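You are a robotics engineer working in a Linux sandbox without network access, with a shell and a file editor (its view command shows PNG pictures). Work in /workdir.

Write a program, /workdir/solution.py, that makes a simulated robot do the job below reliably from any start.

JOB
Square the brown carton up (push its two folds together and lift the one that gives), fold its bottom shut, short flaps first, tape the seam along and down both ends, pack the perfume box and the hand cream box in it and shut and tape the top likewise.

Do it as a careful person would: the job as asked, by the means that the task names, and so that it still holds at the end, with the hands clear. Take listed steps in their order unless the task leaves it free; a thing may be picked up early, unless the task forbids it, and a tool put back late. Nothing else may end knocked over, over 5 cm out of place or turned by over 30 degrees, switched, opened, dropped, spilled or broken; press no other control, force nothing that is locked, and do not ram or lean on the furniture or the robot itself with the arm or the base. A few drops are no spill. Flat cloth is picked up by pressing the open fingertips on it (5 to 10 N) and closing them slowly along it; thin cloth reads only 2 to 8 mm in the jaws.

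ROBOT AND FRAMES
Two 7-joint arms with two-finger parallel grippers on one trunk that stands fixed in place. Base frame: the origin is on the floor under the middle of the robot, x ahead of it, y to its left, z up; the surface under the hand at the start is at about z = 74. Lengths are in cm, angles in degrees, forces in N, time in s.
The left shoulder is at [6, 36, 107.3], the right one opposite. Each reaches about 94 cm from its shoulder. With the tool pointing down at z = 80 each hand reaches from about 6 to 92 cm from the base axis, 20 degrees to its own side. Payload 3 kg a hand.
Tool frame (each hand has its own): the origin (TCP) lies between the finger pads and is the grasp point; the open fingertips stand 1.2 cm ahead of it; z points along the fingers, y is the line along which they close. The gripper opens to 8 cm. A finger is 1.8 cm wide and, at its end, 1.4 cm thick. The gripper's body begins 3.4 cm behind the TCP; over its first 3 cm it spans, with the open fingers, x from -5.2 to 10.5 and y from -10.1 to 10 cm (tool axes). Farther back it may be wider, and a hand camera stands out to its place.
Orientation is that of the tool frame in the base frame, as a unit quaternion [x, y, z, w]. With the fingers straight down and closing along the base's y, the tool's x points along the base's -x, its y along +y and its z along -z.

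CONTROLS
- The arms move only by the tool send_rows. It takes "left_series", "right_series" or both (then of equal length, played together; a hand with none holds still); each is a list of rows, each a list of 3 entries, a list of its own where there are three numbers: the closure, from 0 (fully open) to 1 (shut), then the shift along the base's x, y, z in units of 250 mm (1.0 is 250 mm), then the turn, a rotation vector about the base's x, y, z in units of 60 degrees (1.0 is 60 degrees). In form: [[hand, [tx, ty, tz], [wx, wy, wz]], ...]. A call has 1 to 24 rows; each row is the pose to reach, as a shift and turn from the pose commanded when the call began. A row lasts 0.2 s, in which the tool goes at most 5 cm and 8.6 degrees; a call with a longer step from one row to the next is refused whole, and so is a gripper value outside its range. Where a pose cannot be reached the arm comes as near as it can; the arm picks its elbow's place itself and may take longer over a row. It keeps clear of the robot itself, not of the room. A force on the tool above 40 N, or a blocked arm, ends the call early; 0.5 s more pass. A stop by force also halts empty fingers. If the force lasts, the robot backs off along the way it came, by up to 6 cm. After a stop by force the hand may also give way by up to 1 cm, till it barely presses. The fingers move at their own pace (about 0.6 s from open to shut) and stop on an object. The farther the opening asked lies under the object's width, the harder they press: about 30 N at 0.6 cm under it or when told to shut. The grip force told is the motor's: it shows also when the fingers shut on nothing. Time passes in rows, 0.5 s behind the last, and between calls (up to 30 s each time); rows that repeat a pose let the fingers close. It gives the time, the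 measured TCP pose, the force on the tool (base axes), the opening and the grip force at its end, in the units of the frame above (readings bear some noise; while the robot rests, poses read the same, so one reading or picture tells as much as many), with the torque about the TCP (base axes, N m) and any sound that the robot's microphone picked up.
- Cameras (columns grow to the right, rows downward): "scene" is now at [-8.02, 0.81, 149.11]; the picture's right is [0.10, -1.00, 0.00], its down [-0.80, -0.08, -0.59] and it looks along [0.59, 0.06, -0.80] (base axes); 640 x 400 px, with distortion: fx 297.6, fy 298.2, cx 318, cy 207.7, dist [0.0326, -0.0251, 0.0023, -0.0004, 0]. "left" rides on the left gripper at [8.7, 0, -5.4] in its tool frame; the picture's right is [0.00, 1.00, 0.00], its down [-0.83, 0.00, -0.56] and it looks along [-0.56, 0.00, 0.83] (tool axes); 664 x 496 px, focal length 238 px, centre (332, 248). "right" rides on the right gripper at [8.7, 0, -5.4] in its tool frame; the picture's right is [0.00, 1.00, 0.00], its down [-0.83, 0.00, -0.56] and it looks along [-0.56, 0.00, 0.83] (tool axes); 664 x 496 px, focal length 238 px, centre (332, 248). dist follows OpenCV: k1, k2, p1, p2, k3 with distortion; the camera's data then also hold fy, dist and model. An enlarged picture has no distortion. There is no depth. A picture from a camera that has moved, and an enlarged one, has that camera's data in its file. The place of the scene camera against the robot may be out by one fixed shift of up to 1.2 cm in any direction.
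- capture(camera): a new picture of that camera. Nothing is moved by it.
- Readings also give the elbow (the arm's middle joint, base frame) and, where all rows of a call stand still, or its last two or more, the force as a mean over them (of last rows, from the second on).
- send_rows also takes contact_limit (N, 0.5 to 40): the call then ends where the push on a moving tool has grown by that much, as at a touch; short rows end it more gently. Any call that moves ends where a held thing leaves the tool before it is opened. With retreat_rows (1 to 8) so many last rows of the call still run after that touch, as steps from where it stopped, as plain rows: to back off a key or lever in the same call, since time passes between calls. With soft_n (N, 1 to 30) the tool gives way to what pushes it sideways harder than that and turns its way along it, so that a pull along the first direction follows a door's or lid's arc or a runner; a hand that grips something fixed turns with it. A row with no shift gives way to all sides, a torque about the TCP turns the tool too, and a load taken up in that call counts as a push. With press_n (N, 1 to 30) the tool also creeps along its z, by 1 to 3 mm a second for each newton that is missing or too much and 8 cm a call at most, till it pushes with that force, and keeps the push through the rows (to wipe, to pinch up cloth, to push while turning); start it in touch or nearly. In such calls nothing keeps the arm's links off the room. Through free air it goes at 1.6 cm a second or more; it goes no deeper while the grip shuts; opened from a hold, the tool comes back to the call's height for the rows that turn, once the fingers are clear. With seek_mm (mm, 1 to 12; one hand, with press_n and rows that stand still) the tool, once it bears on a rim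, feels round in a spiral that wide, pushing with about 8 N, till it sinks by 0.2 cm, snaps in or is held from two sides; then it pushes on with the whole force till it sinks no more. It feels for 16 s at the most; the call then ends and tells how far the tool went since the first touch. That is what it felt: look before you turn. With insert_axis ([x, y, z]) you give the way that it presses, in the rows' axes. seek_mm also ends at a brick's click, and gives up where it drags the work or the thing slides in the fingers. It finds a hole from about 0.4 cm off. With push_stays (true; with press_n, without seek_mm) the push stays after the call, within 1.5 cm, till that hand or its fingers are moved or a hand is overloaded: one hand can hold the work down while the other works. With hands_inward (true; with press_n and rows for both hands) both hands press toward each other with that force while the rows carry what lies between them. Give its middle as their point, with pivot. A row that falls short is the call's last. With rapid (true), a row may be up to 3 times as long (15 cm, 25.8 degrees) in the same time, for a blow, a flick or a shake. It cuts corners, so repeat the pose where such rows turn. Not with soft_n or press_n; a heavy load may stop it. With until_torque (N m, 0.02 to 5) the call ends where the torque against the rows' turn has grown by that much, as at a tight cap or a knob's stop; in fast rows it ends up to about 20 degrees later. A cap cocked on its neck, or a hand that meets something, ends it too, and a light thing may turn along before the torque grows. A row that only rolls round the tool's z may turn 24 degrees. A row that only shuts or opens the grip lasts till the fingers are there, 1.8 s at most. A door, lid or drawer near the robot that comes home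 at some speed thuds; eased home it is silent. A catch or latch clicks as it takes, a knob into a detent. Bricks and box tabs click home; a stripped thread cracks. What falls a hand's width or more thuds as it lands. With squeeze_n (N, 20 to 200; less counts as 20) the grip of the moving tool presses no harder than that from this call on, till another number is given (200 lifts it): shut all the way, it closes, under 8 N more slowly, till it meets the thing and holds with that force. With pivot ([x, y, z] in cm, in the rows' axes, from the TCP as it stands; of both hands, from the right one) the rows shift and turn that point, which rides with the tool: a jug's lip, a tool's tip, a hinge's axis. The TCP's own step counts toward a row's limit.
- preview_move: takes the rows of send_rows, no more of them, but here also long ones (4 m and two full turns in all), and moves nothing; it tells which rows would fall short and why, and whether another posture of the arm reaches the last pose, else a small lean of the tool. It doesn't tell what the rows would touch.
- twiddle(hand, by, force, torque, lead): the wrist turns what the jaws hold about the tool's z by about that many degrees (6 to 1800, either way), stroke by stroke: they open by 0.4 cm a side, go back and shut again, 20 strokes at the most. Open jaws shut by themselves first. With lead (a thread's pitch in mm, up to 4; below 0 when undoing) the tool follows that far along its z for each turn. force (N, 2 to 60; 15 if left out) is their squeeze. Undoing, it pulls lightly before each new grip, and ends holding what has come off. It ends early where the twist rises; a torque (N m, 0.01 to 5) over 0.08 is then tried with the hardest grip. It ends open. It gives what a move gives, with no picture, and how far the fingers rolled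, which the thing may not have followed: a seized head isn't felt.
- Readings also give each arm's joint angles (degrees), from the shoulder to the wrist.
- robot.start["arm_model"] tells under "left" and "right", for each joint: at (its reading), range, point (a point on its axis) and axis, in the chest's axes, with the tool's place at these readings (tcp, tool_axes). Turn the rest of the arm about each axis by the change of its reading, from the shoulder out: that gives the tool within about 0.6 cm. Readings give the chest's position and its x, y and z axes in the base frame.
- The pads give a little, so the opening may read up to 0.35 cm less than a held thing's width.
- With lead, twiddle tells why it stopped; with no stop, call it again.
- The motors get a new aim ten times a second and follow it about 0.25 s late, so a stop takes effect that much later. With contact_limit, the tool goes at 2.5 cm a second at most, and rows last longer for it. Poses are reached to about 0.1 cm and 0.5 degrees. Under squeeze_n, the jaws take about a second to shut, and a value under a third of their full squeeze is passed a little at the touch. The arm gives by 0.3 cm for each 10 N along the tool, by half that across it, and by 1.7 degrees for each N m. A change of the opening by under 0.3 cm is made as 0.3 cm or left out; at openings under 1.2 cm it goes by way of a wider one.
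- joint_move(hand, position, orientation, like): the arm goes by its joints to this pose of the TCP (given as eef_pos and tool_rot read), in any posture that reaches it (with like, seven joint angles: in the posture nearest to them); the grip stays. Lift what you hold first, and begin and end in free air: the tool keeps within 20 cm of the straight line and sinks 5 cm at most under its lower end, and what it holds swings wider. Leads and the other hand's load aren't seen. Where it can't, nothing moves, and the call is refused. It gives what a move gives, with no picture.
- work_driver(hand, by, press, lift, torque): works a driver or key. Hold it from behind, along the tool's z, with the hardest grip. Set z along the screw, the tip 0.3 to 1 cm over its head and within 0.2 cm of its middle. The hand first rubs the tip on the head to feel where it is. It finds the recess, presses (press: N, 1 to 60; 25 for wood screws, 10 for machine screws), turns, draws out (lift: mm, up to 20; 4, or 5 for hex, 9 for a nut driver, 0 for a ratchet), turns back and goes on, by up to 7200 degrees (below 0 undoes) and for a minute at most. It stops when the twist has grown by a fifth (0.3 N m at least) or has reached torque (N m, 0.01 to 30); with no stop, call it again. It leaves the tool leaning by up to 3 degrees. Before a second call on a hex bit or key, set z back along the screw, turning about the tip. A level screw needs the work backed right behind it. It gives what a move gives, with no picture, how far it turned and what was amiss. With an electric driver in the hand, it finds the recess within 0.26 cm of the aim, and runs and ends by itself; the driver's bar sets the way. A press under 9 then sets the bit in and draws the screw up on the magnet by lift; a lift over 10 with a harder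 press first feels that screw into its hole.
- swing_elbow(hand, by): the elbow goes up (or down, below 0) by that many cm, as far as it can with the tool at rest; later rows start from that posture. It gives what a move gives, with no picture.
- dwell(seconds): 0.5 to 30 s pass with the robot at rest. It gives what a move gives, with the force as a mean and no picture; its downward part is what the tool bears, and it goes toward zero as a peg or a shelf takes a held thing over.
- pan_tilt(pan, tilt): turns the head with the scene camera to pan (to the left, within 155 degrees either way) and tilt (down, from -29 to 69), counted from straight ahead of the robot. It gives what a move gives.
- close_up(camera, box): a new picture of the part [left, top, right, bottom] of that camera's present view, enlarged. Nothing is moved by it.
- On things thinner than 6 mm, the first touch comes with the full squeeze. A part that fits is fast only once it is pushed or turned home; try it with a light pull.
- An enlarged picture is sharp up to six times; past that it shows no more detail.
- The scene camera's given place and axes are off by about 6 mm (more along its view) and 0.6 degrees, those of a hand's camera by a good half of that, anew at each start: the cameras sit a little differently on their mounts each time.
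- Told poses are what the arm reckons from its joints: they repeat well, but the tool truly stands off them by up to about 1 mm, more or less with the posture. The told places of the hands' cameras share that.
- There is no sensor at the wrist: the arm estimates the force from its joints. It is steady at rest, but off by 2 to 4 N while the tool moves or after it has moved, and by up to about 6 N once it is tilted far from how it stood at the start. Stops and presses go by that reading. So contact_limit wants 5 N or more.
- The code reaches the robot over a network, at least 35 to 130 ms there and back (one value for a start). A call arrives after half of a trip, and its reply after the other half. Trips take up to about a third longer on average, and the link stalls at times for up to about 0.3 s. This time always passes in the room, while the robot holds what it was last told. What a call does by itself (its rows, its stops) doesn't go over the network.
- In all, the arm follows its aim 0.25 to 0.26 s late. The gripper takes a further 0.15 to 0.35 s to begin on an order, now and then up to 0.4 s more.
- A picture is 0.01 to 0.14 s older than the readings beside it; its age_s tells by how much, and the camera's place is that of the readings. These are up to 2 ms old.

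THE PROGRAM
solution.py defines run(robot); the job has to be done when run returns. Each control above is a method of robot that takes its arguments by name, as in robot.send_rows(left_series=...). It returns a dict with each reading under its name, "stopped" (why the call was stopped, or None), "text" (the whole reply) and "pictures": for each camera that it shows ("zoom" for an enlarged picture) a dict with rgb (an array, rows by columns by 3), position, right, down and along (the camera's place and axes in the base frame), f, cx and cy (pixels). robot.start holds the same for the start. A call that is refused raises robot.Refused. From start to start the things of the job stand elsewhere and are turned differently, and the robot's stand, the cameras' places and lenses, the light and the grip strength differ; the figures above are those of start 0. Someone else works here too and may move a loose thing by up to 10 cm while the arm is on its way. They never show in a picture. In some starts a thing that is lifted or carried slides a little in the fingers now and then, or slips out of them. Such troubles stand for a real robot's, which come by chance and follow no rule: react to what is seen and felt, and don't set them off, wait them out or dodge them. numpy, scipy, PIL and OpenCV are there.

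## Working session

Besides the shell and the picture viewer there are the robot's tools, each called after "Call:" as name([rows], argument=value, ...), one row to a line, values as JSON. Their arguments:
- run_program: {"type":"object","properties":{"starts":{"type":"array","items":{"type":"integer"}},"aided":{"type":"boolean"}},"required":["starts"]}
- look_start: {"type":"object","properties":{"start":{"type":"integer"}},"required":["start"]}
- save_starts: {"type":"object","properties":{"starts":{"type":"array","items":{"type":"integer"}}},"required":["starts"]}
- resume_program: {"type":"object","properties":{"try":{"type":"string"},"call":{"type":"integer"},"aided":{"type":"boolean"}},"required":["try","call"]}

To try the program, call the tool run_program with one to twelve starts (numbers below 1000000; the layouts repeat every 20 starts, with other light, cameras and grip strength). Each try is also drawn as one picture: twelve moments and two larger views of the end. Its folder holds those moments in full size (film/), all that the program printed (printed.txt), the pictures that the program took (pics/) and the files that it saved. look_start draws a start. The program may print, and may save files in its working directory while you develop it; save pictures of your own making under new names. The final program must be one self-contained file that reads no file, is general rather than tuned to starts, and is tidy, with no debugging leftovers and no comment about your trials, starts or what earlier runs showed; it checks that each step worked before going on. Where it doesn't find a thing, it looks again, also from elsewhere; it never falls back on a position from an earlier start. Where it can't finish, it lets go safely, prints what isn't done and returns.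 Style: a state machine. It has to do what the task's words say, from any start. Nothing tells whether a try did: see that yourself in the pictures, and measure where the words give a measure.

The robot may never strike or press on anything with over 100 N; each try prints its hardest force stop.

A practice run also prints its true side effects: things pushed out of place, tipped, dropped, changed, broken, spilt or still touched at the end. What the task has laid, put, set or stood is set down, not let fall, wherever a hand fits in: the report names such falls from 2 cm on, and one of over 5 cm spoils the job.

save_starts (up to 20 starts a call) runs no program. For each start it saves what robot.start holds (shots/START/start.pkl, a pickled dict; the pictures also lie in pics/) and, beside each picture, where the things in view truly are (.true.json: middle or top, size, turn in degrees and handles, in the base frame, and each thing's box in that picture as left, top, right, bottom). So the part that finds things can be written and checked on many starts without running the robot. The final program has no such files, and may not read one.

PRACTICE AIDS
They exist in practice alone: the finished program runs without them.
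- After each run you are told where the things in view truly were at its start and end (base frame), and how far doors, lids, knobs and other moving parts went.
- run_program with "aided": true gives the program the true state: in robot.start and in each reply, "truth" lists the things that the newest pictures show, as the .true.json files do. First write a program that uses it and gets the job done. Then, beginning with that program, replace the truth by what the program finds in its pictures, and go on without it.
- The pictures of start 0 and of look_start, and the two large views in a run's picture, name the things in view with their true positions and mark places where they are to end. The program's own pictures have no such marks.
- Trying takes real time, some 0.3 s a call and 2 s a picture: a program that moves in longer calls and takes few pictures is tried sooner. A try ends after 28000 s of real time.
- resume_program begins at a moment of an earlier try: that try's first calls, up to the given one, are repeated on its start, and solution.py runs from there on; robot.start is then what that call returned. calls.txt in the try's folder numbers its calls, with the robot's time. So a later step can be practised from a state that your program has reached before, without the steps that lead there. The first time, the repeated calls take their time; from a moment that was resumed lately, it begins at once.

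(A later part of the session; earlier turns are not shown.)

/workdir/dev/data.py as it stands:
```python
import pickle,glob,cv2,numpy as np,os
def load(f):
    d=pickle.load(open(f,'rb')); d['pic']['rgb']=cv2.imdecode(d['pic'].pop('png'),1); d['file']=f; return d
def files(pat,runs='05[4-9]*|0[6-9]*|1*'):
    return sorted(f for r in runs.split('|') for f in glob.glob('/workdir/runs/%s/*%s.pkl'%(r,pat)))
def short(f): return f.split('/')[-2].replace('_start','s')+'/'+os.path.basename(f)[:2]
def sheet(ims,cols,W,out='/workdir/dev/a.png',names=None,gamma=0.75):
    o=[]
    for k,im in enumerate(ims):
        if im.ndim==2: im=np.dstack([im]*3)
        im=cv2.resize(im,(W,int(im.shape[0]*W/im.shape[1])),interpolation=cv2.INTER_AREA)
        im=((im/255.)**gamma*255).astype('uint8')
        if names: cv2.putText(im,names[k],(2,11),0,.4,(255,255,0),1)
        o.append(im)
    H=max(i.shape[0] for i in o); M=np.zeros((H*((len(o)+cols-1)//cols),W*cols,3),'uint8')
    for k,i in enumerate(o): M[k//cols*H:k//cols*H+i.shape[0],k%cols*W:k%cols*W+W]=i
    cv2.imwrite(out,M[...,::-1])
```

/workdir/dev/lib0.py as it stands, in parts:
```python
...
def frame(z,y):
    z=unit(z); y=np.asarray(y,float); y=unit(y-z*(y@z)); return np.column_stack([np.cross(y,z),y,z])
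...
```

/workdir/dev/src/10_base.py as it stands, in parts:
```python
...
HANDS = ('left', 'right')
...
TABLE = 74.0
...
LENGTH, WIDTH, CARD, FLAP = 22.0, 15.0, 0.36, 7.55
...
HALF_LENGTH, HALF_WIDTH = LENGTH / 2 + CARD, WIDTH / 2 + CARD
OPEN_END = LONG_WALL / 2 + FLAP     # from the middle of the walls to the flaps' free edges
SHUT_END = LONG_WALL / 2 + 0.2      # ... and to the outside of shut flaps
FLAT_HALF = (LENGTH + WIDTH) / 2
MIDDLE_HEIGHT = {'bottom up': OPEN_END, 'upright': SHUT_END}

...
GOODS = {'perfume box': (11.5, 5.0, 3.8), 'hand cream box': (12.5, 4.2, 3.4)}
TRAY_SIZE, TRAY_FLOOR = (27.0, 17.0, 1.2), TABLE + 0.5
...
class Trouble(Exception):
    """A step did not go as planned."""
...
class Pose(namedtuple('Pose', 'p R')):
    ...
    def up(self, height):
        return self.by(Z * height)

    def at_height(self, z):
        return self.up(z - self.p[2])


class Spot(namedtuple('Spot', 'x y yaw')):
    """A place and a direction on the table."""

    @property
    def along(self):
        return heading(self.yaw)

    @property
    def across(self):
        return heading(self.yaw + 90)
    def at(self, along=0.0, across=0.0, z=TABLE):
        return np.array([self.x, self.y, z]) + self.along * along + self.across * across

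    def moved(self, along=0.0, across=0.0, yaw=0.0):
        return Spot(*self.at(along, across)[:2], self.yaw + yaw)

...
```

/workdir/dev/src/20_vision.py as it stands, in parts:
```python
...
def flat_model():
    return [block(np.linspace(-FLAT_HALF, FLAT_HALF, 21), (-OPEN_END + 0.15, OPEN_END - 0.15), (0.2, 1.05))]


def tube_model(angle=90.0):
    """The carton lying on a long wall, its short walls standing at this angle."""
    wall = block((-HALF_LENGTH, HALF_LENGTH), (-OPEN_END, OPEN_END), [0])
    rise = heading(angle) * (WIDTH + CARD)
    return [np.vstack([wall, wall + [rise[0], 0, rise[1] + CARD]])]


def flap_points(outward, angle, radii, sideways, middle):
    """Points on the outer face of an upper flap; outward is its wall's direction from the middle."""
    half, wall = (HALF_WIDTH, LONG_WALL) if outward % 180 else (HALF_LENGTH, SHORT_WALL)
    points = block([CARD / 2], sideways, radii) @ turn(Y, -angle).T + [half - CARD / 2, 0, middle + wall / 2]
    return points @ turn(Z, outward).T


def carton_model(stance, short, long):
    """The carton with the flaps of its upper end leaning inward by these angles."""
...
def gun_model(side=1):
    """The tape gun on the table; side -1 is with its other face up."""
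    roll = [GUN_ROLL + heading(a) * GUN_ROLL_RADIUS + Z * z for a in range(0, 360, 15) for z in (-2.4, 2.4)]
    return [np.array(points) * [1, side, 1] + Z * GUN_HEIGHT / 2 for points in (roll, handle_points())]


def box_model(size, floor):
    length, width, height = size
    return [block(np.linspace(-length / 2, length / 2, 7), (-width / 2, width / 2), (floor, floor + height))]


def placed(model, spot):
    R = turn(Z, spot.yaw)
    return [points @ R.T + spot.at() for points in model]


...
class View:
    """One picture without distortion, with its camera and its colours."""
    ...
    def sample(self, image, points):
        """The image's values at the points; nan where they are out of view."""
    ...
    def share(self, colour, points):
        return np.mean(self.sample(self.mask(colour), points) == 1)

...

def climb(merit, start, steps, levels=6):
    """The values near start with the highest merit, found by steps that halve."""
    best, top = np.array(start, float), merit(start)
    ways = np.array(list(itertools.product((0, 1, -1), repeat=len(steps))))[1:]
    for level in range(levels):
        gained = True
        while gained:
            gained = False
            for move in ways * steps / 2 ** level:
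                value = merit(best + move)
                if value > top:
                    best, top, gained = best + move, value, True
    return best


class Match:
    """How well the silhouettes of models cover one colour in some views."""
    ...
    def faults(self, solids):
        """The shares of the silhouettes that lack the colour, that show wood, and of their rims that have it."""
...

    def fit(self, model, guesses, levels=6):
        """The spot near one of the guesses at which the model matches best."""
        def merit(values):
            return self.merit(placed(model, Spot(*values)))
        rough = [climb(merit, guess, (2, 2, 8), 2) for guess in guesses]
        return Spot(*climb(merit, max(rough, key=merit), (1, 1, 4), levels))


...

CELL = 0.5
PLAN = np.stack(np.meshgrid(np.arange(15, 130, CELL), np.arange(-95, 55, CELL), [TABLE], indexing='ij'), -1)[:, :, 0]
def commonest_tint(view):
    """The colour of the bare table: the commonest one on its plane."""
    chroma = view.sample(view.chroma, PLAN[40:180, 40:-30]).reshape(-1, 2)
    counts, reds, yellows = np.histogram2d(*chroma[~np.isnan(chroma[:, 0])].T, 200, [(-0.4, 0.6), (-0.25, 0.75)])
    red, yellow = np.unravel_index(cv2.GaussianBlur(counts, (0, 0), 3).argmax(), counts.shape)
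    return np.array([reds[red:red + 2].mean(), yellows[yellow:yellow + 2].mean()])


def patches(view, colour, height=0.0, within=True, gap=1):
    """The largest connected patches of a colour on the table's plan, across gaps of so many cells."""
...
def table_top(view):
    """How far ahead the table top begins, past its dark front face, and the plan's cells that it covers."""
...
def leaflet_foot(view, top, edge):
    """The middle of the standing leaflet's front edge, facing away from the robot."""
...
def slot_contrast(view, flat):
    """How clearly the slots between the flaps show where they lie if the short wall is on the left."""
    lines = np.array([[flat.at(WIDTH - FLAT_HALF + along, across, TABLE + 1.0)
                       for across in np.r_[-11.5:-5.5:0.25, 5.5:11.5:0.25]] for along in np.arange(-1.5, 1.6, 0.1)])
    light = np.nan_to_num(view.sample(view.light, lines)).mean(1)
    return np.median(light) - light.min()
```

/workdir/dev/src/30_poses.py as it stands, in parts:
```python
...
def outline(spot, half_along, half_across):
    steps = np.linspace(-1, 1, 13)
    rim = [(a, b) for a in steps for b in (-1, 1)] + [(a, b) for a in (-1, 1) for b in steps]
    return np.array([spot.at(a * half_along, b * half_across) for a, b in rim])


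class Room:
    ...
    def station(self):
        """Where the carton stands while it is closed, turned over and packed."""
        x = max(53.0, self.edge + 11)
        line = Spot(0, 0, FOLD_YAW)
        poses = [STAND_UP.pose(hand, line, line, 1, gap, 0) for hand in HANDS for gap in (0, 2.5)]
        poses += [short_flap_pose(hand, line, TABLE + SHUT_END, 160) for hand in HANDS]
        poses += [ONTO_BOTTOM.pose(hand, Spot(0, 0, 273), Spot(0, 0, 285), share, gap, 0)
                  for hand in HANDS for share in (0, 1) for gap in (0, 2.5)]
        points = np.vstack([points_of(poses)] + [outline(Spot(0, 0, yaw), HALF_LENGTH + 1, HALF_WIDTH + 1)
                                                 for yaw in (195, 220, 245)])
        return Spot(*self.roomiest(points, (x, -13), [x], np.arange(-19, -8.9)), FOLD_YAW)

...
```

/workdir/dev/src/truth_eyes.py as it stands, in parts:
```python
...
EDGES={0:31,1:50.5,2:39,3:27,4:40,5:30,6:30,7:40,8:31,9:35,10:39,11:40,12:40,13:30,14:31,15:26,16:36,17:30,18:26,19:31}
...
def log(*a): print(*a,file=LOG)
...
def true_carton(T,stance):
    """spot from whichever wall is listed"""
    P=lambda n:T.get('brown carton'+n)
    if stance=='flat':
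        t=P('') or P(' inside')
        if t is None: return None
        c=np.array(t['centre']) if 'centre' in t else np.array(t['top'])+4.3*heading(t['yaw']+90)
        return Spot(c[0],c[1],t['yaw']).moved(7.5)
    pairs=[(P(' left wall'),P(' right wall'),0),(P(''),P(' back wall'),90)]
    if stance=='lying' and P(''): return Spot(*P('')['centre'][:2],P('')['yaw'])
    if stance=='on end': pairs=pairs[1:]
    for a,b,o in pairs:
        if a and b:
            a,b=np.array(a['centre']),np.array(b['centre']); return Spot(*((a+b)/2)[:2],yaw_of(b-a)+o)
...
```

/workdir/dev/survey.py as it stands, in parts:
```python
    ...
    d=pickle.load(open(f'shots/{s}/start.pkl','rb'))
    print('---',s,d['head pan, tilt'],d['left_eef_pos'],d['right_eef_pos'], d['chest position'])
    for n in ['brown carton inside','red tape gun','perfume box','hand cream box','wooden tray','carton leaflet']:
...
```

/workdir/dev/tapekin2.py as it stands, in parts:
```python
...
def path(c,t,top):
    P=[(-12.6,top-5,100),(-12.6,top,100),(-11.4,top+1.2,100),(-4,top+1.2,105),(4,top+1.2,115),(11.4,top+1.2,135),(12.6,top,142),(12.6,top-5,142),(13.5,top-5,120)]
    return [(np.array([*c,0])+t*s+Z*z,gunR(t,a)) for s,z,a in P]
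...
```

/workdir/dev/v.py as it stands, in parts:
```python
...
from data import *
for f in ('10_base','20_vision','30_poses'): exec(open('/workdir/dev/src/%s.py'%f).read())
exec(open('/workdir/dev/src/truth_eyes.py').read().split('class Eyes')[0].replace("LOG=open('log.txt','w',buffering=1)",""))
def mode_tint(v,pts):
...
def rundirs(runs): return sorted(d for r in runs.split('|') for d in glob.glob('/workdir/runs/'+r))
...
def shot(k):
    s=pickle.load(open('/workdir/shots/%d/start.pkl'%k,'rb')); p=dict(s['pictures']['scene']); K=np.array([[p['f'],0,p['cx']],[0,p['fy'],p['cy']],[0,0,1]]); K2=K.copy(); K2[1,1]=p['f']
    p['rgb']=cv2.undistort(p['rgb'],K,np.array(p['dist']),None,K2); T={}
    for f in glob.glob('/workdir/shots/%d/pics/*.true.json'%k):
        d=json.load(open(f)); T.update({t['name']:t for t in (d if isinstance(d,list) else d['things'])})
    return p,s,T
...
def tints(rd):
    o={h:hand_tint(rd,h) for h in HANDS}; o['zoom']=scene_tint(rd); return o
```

```bash
cd /workdir; cp -r dev/src dev/src_aided
python3 - <<'E'
def sub(f,a,b):
    s=open(f).read(); assert s.count(a)==1,(f,a,s.count(a)); open(f,'w').write(s.replace(a,b))
B='dev/src/10_base.py'; P='dev/src/30_poses.py'; V='dev/src/20_vision.py'
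sub(B,'''        return self.up(z - self.p[2])
''','''        return self.up(z - self.p[2])

    def then(self, other):
        """The pose that other gives in this one's frame."""
        return Pose(self.p + self.R @ other.p, self.R @ other.R)

    def inverse(self):
        return Pose(-self.p @ self.R, self.R.T)


NO_SLIP = Pose(np.zeros(3), np.eye(3))
''')
sub(V,"(-OPEN_END + 0.15, OPEN_END - 0.15)","(-OPEN_END, OPEN_END)")
sub(V,'''    def fit(self, model, guesses, levels=6):''','''    def accepts(self, solids):
        lacking, wood, spilt = self.faults(solids)
        return lacking < 0.5 and wood < 0.14 and spilt < 0.4

    def fit(self, model, guesses):''')
sub(V,"(1, 1, 4), levels))","(1, 1, 4), 5))")
sub(V,"def climb(merit, start, steps, levels=6):","def climb(merit, start, steps, levels):")
sub(P,"np.arange(-19, -8.9)","np.arange(-15, -8.9)")
E
cat > dev/src/35_eyes.py <<'E'


# ---------------------------------------------------------------- looking

Sight = namedtuple('Sight', 'kind spot view')


class Eyes:
    """Takes the pictures and finds the things in them."""

    def __init__(self, robot):
        self.robot = robot
        self.head = robot.start['head pan, tilt']
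        self.tints, self.shift = {}, np.zeros(3)
        self.overview, self.top = None, True

    def take(self, camera, points=None):
        """A new view; that of the scene camera is enlarged round the points, if any are given."""
        if camera in HANDS:
            view = View(self.robot.capture(camera=camera)['pictures'][camera])
        else:
            box = SCENE_BOX
            if points is not None:
                pixels = self.overview.pixels(points)[0]
                box = np.r_[np.clip(pixels.min(0) - 40, 0, box[2:] - 80), np.clip(pixels.max(0) + 40, 80, box[2:])]
            picture = self.robot.close_up(camera=camera, box=[int(v) for v in box])['pictures']['zoom']
            view = View(picture, shift=self.shift)
        if camera not in self.tints:
            self.tints[camera] = commonest_tint(view)
        view.tint = self.tints[camera]
        return view

    def lookouts(self):
        """Views of the whole table from one place after another."""
        for camera in ('scene',) + HANDS:
            yield self.take(camera)
        pan, tilt = self.head
        for aside in (-30, 30):
            self.robot.pan_tilt(pan=pan + aside, tilt=tilt)
            view = self.take('scene')
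            self.robot.pan_tilt(pan=pan, tilt=tilt)
            yield view

    def table(self):
        """The table's near edge and the leaflet's foot."""
        self.tints.clear()
        self.overview = self.take('scene')
        self.hand_views = [self.take(hand) for hand in HANDS]
        edge, self.top = table_top(self.overview)
        return edge, leaflet_foot(self.overview, self.top, edge)

    def best(self, views, colour, models, guesses):
        """Which of the models matches best, and where; None if none does."""
        match = Match(views, colour)
        spots = {kind: match.fit(model, guesses[kind]) for kind, model in models.items() if guesses[kind]}
        solids = {kind: placed(models[kind], spot) for kind, spot in spots.items()}
        kind = max(solids, key=lambda kind: match.merit(solids[kind]), default=None)
        return Sight(kind, spots[kind], views[0]) if solids and match.accepts(solids[kind]) else None

    def search(self, name, colour, models, yaws):
        """Find a thing anywhere on the table, in any of its models and near any of the yaws."""
        for view in self.lookouts():
            guesses = {kind: [Spot(*PLAN[patch].mean(0)[:2], yaw) for yaw in yaws
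                              for patch in patches(view, colour, np.vstack(model)[:, 2].mean(), self.top)]
                       for kind, model in models.items()}
            sight = self.best([view], colour, models, guesses)
            if sight:
                return sight
        raise Trouble('the %s is nowhere to be seen' % name)

    def near(self, views, colour, model, guess):
        """Where a thing is that was last known at the guess; None if it isn't thereabouts."""
        sight = self.best(views, colour, {0: model}, {0: [guess]})
        return sight and sight.spot

    def flat(self):
        """Find the flat carton; its spot points from the short wall on top toward the long one."""
        rough = self.search('carton', 'card', {0: flat_model()}, range(0, 180, 30)).spot
        view = self.take('scene', outline(rough, FLAT_HALF, OPEN_END))
        spot = self.near([view], 'card', flat_model(), rough) or rough
        return max(spot, spot.moved(yaw=180), key=lambda spot: slot_contrast(view, spot)), view

    def flat_from_hands(self, guess):
        return self.near([self.take(hand) for hand in HANDS], 'card', flat_model(), guess)

    def calibrate(self, true, seen, doubt):
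        """Correct the scene camera's place by a thing whose true place is known, unless they differ too much."""
        if not (true and seen and true.near(seen, doubt, 6)):
            return np.zeros(3)
        self.shift = self.shift + true.at() - seen.at()
        return true.at() - seen.at()

    def gun(self):
        return self.search('tape gun', 'gun', {side: gun_model(side) for side in (1, -1)}, range(0, 360, 30))

    def box(self, name):
        """Find a box, lying on its broad or its narrow side."""
        length, width, height = GOODS[name]
        models = {size: box_model(size, TRAY_FLOOR - TABLE) for size in ((length, width, height), (length, height, width))}
        rough = self.search(name, name, models, range(0, 180, 45))
        view = self.take('scene', outline(rough.spot, 1, 1))
        return self.best([view], name, models, {size: [rough.spot] for size in models}) or rough

    def carton(self, expected):
        """Which of the expected stages the carton is in, and where; each is given with its likely spot."""
        models = {stage: carton_model(*stage[:3]) for stage in expected}
        view = self.take('scene', np.vstack([np.vstack(placed(models[stage], spot)) for stage, spot in expected.items()]))
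        guesses = {stage: [spot.moved(yaw=yaw) for yaw in (0, -30, 30)] for stage, spot in expected.items()}
        yaws = [spot.yaw + yaw for spot in expected.values() for yaw in (0, -45, 45)]
        return self.best([view], 'carton', models, guesses) or self.search('carton', 'carton', models, yaws)


def wall_angle(view, tube):
    """The angle at which the lying carton's short walls stand, and its spot."""
    match = Match([view], 'carton')

    def merit(values):
        return match.merit(placed(tube_model(values[3]), Spot(*values[:3])))
    *spot, angle = max((climb(merit, [*tube, angle], (1, 1, 3, 6), 4) for angle in (30, 60, 90)), key=merit)
    return angle, Spot(*spot)


def short_flap_angles(view, spot, middle):
    """Where the lit side edges of the folded short flaps stand out against the far wall's inside."""
    angles, found = np.arange(40, 115, 2), []
    for outward in (0, 180):
        def contrast(angle):
            side = (WIDTH / 2 - 0.3) * (1 if outward == 0 else -1)
            edge = placed([flap_points(outward, angle, np.linspace(3, 7, 12), [side], middle)], spot)[0]
            return np.nanmean(view.sample(view.light, edge - 0.5 * spot.across) - view.sample(view.light, edge + 0.5 * Z))
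        contrasts = np.array([contrast(angle) for angle in angles])
        found.append(angles[contrasts > 0.8 * contrasts.max()].mean())
    return found


def tape_points(spot, top):
    """Points that the tape must cover: on the seam, the near wall and the far wall."""
    sides = (-0.5, 0, 0.5)
    seam = [spot.at(along, across, top) for along in np.linspace(-10, 10, 21) for across in sides]
    near, far = ([spot.at(end * HALF_LENGTH, across, top - depth) for depth in np.linspace(1.3, 3.3, 7)
                  for across in sides] for end in (1, -1))
    return np.array(seam), np.array(near), np.array(far)
E
sed -i 's/^CELL = 0.5$/SCENE_BOX = np.array([0, 0, 640, 400])\nCELL = 0.5/' dev/src/20_vision.py
sed -i "s/for f in ('10_base','20_vision','30_poses')/for f in ('10_base','20_vision','30_poses','35_eyes')/; s#dev/src/truth_eyes.py#dev/src_aided/truth_eyes.py#" dev/v.py
cat > /tmp/a.py <<'E'
exec(open('/workdir/dev/v.py').read())
print([k for k in shot(0)[1]])
for rd in rundirs('060*|059_start15|058_start14|054_start3|054_start14'):
    tn=tints(rd); shift=np.zeros(3); o=[]
    for f in sorted(glob.glob(rd+'/*carton_zoom.pkl')):
        d=load(f); fl=d['flaps']; fl={'taped':(92,90),(90,0):(92,0),(90,49):(92,50),(0,-47):(0,-50),(90,-47):(92,-50)}.get(fl,fl)
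        g=Spot(*d['guess']); v=View(d['pic'],tn['zoom'],shift); m=Match([v],'carton'); st=d['stance']; s=m.fit(carton_model(st,*fl),[g])
        if st=='bottom up' and fl==(0,0): shift=g.at()-s.at()
        if st=='lying':
            t0=time.time(); a,s2=wall_angle(v,s); T=d['truth']; o.append('wall %.0f(%s) %.1fs'%(a,[round(T[n]['now']) for n in T if n.endswith(('left wall','right wall'))][:1],time.time()-t0))
        if fl[0]==92 and fl[1]<=0: o.append('short%s'%np.round(short_flap_angles(v,s._replace(yaw=g.yaw),MIDDLE_HEIGHT[st])))
        if fl==(92,90):
            top=TABLE+MIDDLE_HEIGHT[st]+SHUT_END; P=tape_points(s,top); o.append('tape %.2f %.2f'%(v.share('tape',P[0]),v.share('tape',P[1])))
            for k in glob.glob(rd+'/%02d_tail_left.pkl'%(int(os.path.basename(f)[:2])+1)): o[-1]+=' %.2f'%View(load(k)['pic'],tn['left']).share('tape',P[2])
        seq=[(0,0),(92,0),(92,50),(92,90)] if st=='bottom up' else [(0,0),(0,-50),(92,-50),(92,50),(92,90)] if st=='upright' else []
        if seq:
            i=seq.index(fl); me=lambda q:(lambda mod:m.merit(placed(mod,m.fit(mod,[g]))))(carton_model(st,*q)); b=me(fl)
            o.append('/'.join('%.0f'%(1000*(b-me(seq[j]))/b) for j in(i-1,i+1) if 0<=j<len(seq)))
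    print(rd[-11:],' '.join(o))
E
python3 /tmp/a.py
```

```text
['stopped', 'text', 'time', 'left_eef_pos', 'left_tool_rot', 'left_wrist_force', 'left_ft_torque', 'left_grip_width', 'left_gripper_force', 'left_joint angles', 'left_elbow', 'right_eef_pos', 'right_tool_rot', 'right_wrist_force', 'right_ft_torque', 'right_grip_width', 'right_gripper_force', 'right_joint angles', 'right_elbow', 'chest position', 'chest axes', 'head pan, tilt', 'pictures', 'arm_model']
054_start14 wall 92([92]) 0.3s 35 short[93. 89.] 29/211 166/29 tape 0.00 0.00 -30 125
/054_start3 wall 94([93]) 0.5s 42 short[92. 93.] 34/217 112/34 tape 1.00 1.00 1 235 21/55 25/60 19/64 short[92. 92.] 78/249 411/36 tape 1.00 1.00 25
058_start14 wall 88([89]) 0.2s 36 short[94. 89.] 31/213 170/30 tape 1.00 1.00 1.00 20 214 58/45 63/49 68/51 short[94. 92.] 60/322 417/36 tape 1.00 1.00 1.00 24
059_start15 wall 93([91]) 0.2s 41 short[93. 93.] 33/202 121/24 tape 1.00 1.00 1.00 24 249 49/45 54/51 57/52 short[95. 94.] 72/312 407/23 tape 1.00 1.00 1.00 30
/060_start0 wall 91([92]) 0.2s 36 short[95. 91.] 29/217 169/29 tape 1.00 1.00 1.00 23 216 58/48 63/52 67/54 short[92. 93.] 65/327 439/39 tape 1.00 1.00 1.00 28
/060_start1 wall 93([93]) 0.3s 33 short[94. 94.] 38/187 189/30
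/060_start2 wall 94([93]) 0.3s 32 short[94. 92.] 36/204 220/27 tape 1.00 1.00 0.00 21 185 57/33 63/37 67/39 short[94. 94.] 59/312 420/34
/060_start4 wall 94([93]) 0.3s 31 short[97. 91.] 35/199 205/23 tape 1.00 1.00 0.00 25 222 52/42 56/46 58/47 short[94. 96.] 63/319 447/26 tape 1.00 1.00 0.00 31
/060_start5 wall 92([93]) 0.3s 38 short[94. 93.] 28/195 167/22
/060_start6 wall 92([93]) 0.3s 32 short[93. 93.] 27/212 168/23 tape 1.00 0.00 0.00 21 209 58/45 63/49 67/52 short[94. 94.] 59/332 434/31 tape 1.00 0.00 1.00 27
```

```bash
cd /workdir; ls; ls dev dev/src; wc -l dev/src/*
```

```text
__pycache__
dev
pics
runs
shots
solution.py
start0
dev:
a.png
b.png
build_truth.sh
coll.py
data.py
exp.sh
kin.py
last.sh
layouts.py
lg.sh
lib0.py
m0.png
m1.png
mont.py
rect.py
src
src_aided
steps.py
survey.py
t1.py
t2.py
t3.py
t4.py
tapekin.py
tapekin2.py
tapekin3.py
tp.sh
v.py

dev/src:
10_base.py
20_vision.py
30_poses.py
35_eyes.py
40_job.py
dev_tail.py
truth_eyes.py
  270 dev/src/10_base.py
  226 dev/src/20_vision.py
  223 dev/src/30_poses.py
  142 dev/src/35_eyes.py
  351 dev/src/40_job.py
   16 dev/src/dev_tail.py
   65 dev/src/truth_eyes.py
 1293 total
```

```bash
cd /workdir; cat dev/src/10_base.py
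```

```text
"""Erect the brown carton, tape its bottom, pack two boxes and tape its top.

Lengths are in cm and angles in degrees, all in the base frame. The job runs as a
state machine (class Job); every state looks at its result before the next begins.
"""
import itertools
import math
from collections import namedtuple

import cv2
import numpy as np
from scipy.spatial.transform import Rotation
from scipy.stats import theilslopes

X, Y, Z = np.eye(3)
HANDS = ('left', 'right')
SIDE = {'left': -1, 'right': 1}
SHOULDER = {'left': np.array([6.0, 36.0, 107.3]), 'right': np.array([6.0, -36.0, 107.3])}
TABLE = 74.0

# The carton. Its creases lie on the inner faces of the card.
LENGTH, WIDTH, CARD, FLAP = 22.0, 15.0, 0.36, 7.55
LONG_WALL, SHORT_WALL = 9.6, 8.8
HALF_LENGTH, HALF_WIDTH = LENGTH / 2 + CARD, WIDTH / 2 + CARD
OPEN_END = LONG_WALL / 2 + FLAP     # from the middle of the walls to the flaps' free edges
SHUT_END = LONG_WALL / 2 + 0.2      # ... and to the outside of shut flaps
FLAT_HALF = (LENGTH + WIDTH) / 2
MIDDLE_HEIGHT = {'bottom up': OPEN_END, 'upright': SHUT_END}

# The goods, in the order in which they are stacked, and the tray under them.
GOODS = {'perfume box': (11.5, 5.0, 3.8), 'hand cream box': (12.5, 4.2, 3.4)}
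TRAY_SIZE, TRAY_FLOOR = (27.0, 17.0, 1.2), TABLE + 0.5

# The tape gun in its own frame: x toward the nose, z along the roll's axle.
GUN_ROLL, GUN_ROLL_RADIUS = np.array([3.6, 0.8, 0.0]), 5.45
GUN_ROLLER, GUN_ROLLER_RADIUS = np.array([14.15, -5.05, 0.0]), 1.2
GUN_GRIP = np.array([-3.8, -1.6, 0.0])
GUN_HANDLE_X = (-15.3, -2.5)
GUN_HEIGHT = 5.8

TIP, PAD = 1.1, 0.85                # the fingertip's edges lie at tool z = TIP, x = +-PAD


class Trouble(Exception):
    """A step did not go as planned."""


# ---------------------------------------------------------------- geometry

def heading(yaw):
    return np.array([math.cos(math.radians(yaw)), math.sin(math.radians(yaw)), 0.0])


def yaw_of(vector):
    return math.degrees(math.atan2(vector[1], vector[0]))


def wrap(angle, period=360.0):
    return (angle + period / 2) % period - period / 2


def turn(axis, angle):
    return Rotation.from_rotvec(np.asarray(axis) * math.radians(angle)).as_matrix()


def rotation_vector(R):
    return np.degrees(Rotation.from_matrix(R).as_rotvec())


def tool(camera_yaw, lean_yaw=0.0, lean=0.0):
    """The tool pointing down, its camera toward one yaw and its top leaning toward another."""
    x = heading(camera_yaw)
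    return turn(heading(lean_yaw + 90), lean) @ np.column_stack([x, np.cross(x, Z), -Z])


class Pose(namedtuple('Pose', 'p R')):
    def by(self, shift):
        return Pose(self.p + shift, self.R)

    def up(self, height):
        return self.by(Z * height)

    def at_height(self, z):
        return self.up(z - self.p[2])

    def then(self, other):
        """The pose that other gives in this one's frame."""
        return Pose(self.p + self.R @ other.p, self.R @ other.R)

    def inverse(self):
        return Pose(-self.p @ self.R, self.R.T)


NO_SLIP = Pose(np.zeros(3), np.eye(3))


class Spot(namedtuple('Spot', 'x y yaw')):
    """A place and a direction on the table."""

    @property
    def along(self):
        return heading(self.yaw)

    @property
    def across(self):
        return heading(self.yaw + 90)

    def at(self, along=0.0, across=0.0, z=TABLE):
        return np.array([self.x, self.y, z]) + self.along * along + self.across * across

    def moved(self, along=0.0, across=0.0, yaw=0.0):
        return Spot(*self.at(along, across)[:2], self.yaw + yaw)

    def toward(self, other, share):
        return Spot(*(np.array(self) + (np.array(other) - np.array(self)) * share))

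    def facing(self, yaw, period=180.0):
        """The same thing, described by its direction nearest to this yaw."""
        return Spot(self.x, self.y, yaw + wrap(self.yaw - yaw, period))

    def distance(self, other):
        return math.hypot(self.x - other.x, self.y - other.y)

    def near(self, other, distance, angle):
        return self.distance(other) <= distance and abs(wrap(self.yaw - other.yaw)) <= angle


# ---------------------------------------------------------------- arms

def in_reach(hand, pose):
    """Whether the wrist stays within the length of the arm from the shoulder."""
    arm = pose.p - 20.7 * pose.R[:, 2] - SHOULDER[hand]
    along = arm @ pose.R[:, 2]
    return math.hypot(along, math.sqrt(arm @ arm - along ** 2) - 8.8) < 70


class Leg:
    """The straight way between two poses; a wide swivel goes the way round that the wrist allows."""

    MIDDLE_YAW = {'left': 110, 'right': 230}

    def __init__(self, hand, start, end):
        first, last = (wrap(yaw_of(pose.R[:, 0]) - self.MIDDLE_YAW[hand]) for pose in (start, end))
        pointing_down = max(start.R[2, 2], end.R[2, 2]) < -0.7
        self.start, self.shift = start, end.p - start.p
        self.swivel = last - first if pointing_down and abs(last - first) > 120 else 0.0
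        self.spin = rotation_vector(turn(Z, -self.swivel) @ end.R @ start.R.T)

    def rows_needed(self, step):
        return max(1, math.ceil(np.linalg.norm(self.shift) / step - 1e-6),
                   math.ceil((abs(self.swivel) + np.linalg.norm(self.spin)) / 8 - 1e-6))

    def pose(self, share):
        return Pose(self.start.p + self.shift * share,
                    turn(Z, self.swivel * share) @ turn(self.spin, share) @ self.start.R)


class Arms:
    """Turns lists of poses into calls of the robot and keeps track of what it was told."""

    PARK = {'left': Pose(np.array([42.0, 26.0, 110.0]), tool(180)),
            'right': Pose(np.array([42.0, -44.0, 110.0]), tool(180))}
    PARK_JOINTS = {'left': [2.6, -33.1, 11.4, 145.7, 6.7, 66.9, 9.6],
                   'right': [-8.3, -33.4, -3.8, 146.5, -2.2, 66.8, -10.5]}
    CLEAR_HEIGHT = 107.0

    def __init__(self, robot):
        self.robot = robot
        self.reply = robot.start
        self.aim = {hand: self.pose(hand) for hand in HANDS}
        self.closure = {hand: min(1.0, max(0.0, 1 - self.opening(hand) / 8)) for hand in HANDS}
        self.sounds = ''

    def pose(self, hand):
        return Pose(np.array(self.reply[hand + '_eef_pos'], float),
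                    Rotation.from_quat(self.reply[hand + '_tool_rot']).as_matrix())

    def opening(self, hand):
        return self.reply[hand + '_grip_width']

    def force(self, hand):
        return np.array(self.reply.get(hand + '_mean force', self.reply[hand + '_wrist_force']))

    def sync(self, *hands):
        for hand in hands or HANDS:
            self.aim[hand] = self.pose(hand)

    def call(self, control, **arguments):
        try:
            self.reply = getattr(self.robot, control)(**arguments)
        except self.robot.Refused as refusal:
            raise Trouble('%s was refused: %s' % (control, refusal))
        self.sounds += ' '.join(line for line in self.reply['text'].split('\n') if 'heard' in line)
        return self.reply['stopped']

    def heard(self, sound):
        """Whether this sound came since the last time of asking."""
        sounds, self.sounds = self.sounds, ''
        return sound in sounds

    def play(self, paths, step=4.5, hold=0, **options):
        """Move the hands together through their lists of poses; True if a touch ended the move."""
        rows = {hand: [self.aim[hand]] for hand in paths}
        for poses in zip(*paths.values()):
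            legs = {hand: Leg(hand, rows[hand][-1], pose) for hand, pose in zip(paths, poses)}
            count = max(leg.rows_needed(step) for leg in legs.values())
            for hand, leg in legs.items():
                rows[hand] += [leg.pose(k / count) for k in range(1, count + 1)]
        rows = {hand: poses[1:] + poses[-1:] * hold for hand, poses in rows.items()}
        for first in range(0, max(map(len, rows.values())), 24):
            if self.send({hand: rows[hand][first:first + 24] for hand in paths}, options):
                return True
        return False

    def send(self, rows, options):
        series = {hand + '_series': [[float(self.closure[hand]), ((p - self.aim[hand].p) / 25).tolist(),
                                      (rotation_vector(R @ self.aim[hand].R.T) / 60).tolist()]
                                     for p, R in poses] for hand, poses in rows.items()}
        stopped = self.call('send_rows', **series, **options)
        if stopped:
            self.sync(*rows)
            if 'as much as was asked' in stopped:
                return True
            raise Trouble(stopped)
        for hand, poses in rows.items():
            self.aim[hand], pose = poses[-1], self.pose(hand)
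            if 'press_n' in options:
                self.sync(hand)
            elif (np.linalg.norm(pose.p - poses[-1].p) > 1.6
                  or np.linalg.norm(rotation_vector(pose.R @ poses[-1].R.T)) > 5):
                self.sync(*rows)
                raise Trouble('the %s hand did not reach its pose' % hand)
        return False

    def move(self, hand, poses, brace=False, **options):
        """Move one hand; with brace the other keeps pushing as it does."""
        paths = {hand: poses}
        if brace:
            other = HANDS[hand == 'left']
            paths[other] = [self.aim[other]] * len(poses)
        return self.play(paths, **options)

    def both(self, pose_of, ways, **options):
        """Move both hands through pose_of(hand, *way) for each way."""
        return self.play({hand: [pose_of(hand, *way) for way in ways] for hand in HANDS}, **options)

    def grip(self, hand, closure, **options):
        self.closure[hand] = closure
        self.move(hand, [self.aim[hand]], hold=6, **options)

    def touch(self, hand, direction, reach, step=0.06):
        """Feel slowly along a direction; True if something was met."""
        return self.move(hand, [self.aim[hand].by(direction * reach)], step=step, contact_limit=5)

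    def park(self, *hands):
        """Lift the hands clear and bring the arms to their resting posture, out of the scene's view."""
        hands = hands or HANDS
        paths = {}
        for hand in hands:
            lifted, goal = self.aim[hand].at_height(max(self.aim[hand].p[2], self.CLEAR_HEIGHT)), self.PARK[hand].p
            paths[hand] = [lifted, lifted.by(0.2 * (goal - lifted.p))]
        self.play(paths)
        for hand in hands:
            self.swing(hand, self.PARK[hand], self.PARK_JOINTS[hand])

    def swing(self, hand, pose, joints):
        """Go through free air to a pose, in the posture nearest to these joint angles."""
        self.call('joint_move', hand=hand, position=pose.p.tolist(), like=joints,
                  orientation=Rotation.from_matrix(pose.R).as_quat().tolist())
        self.sync(hand)
```

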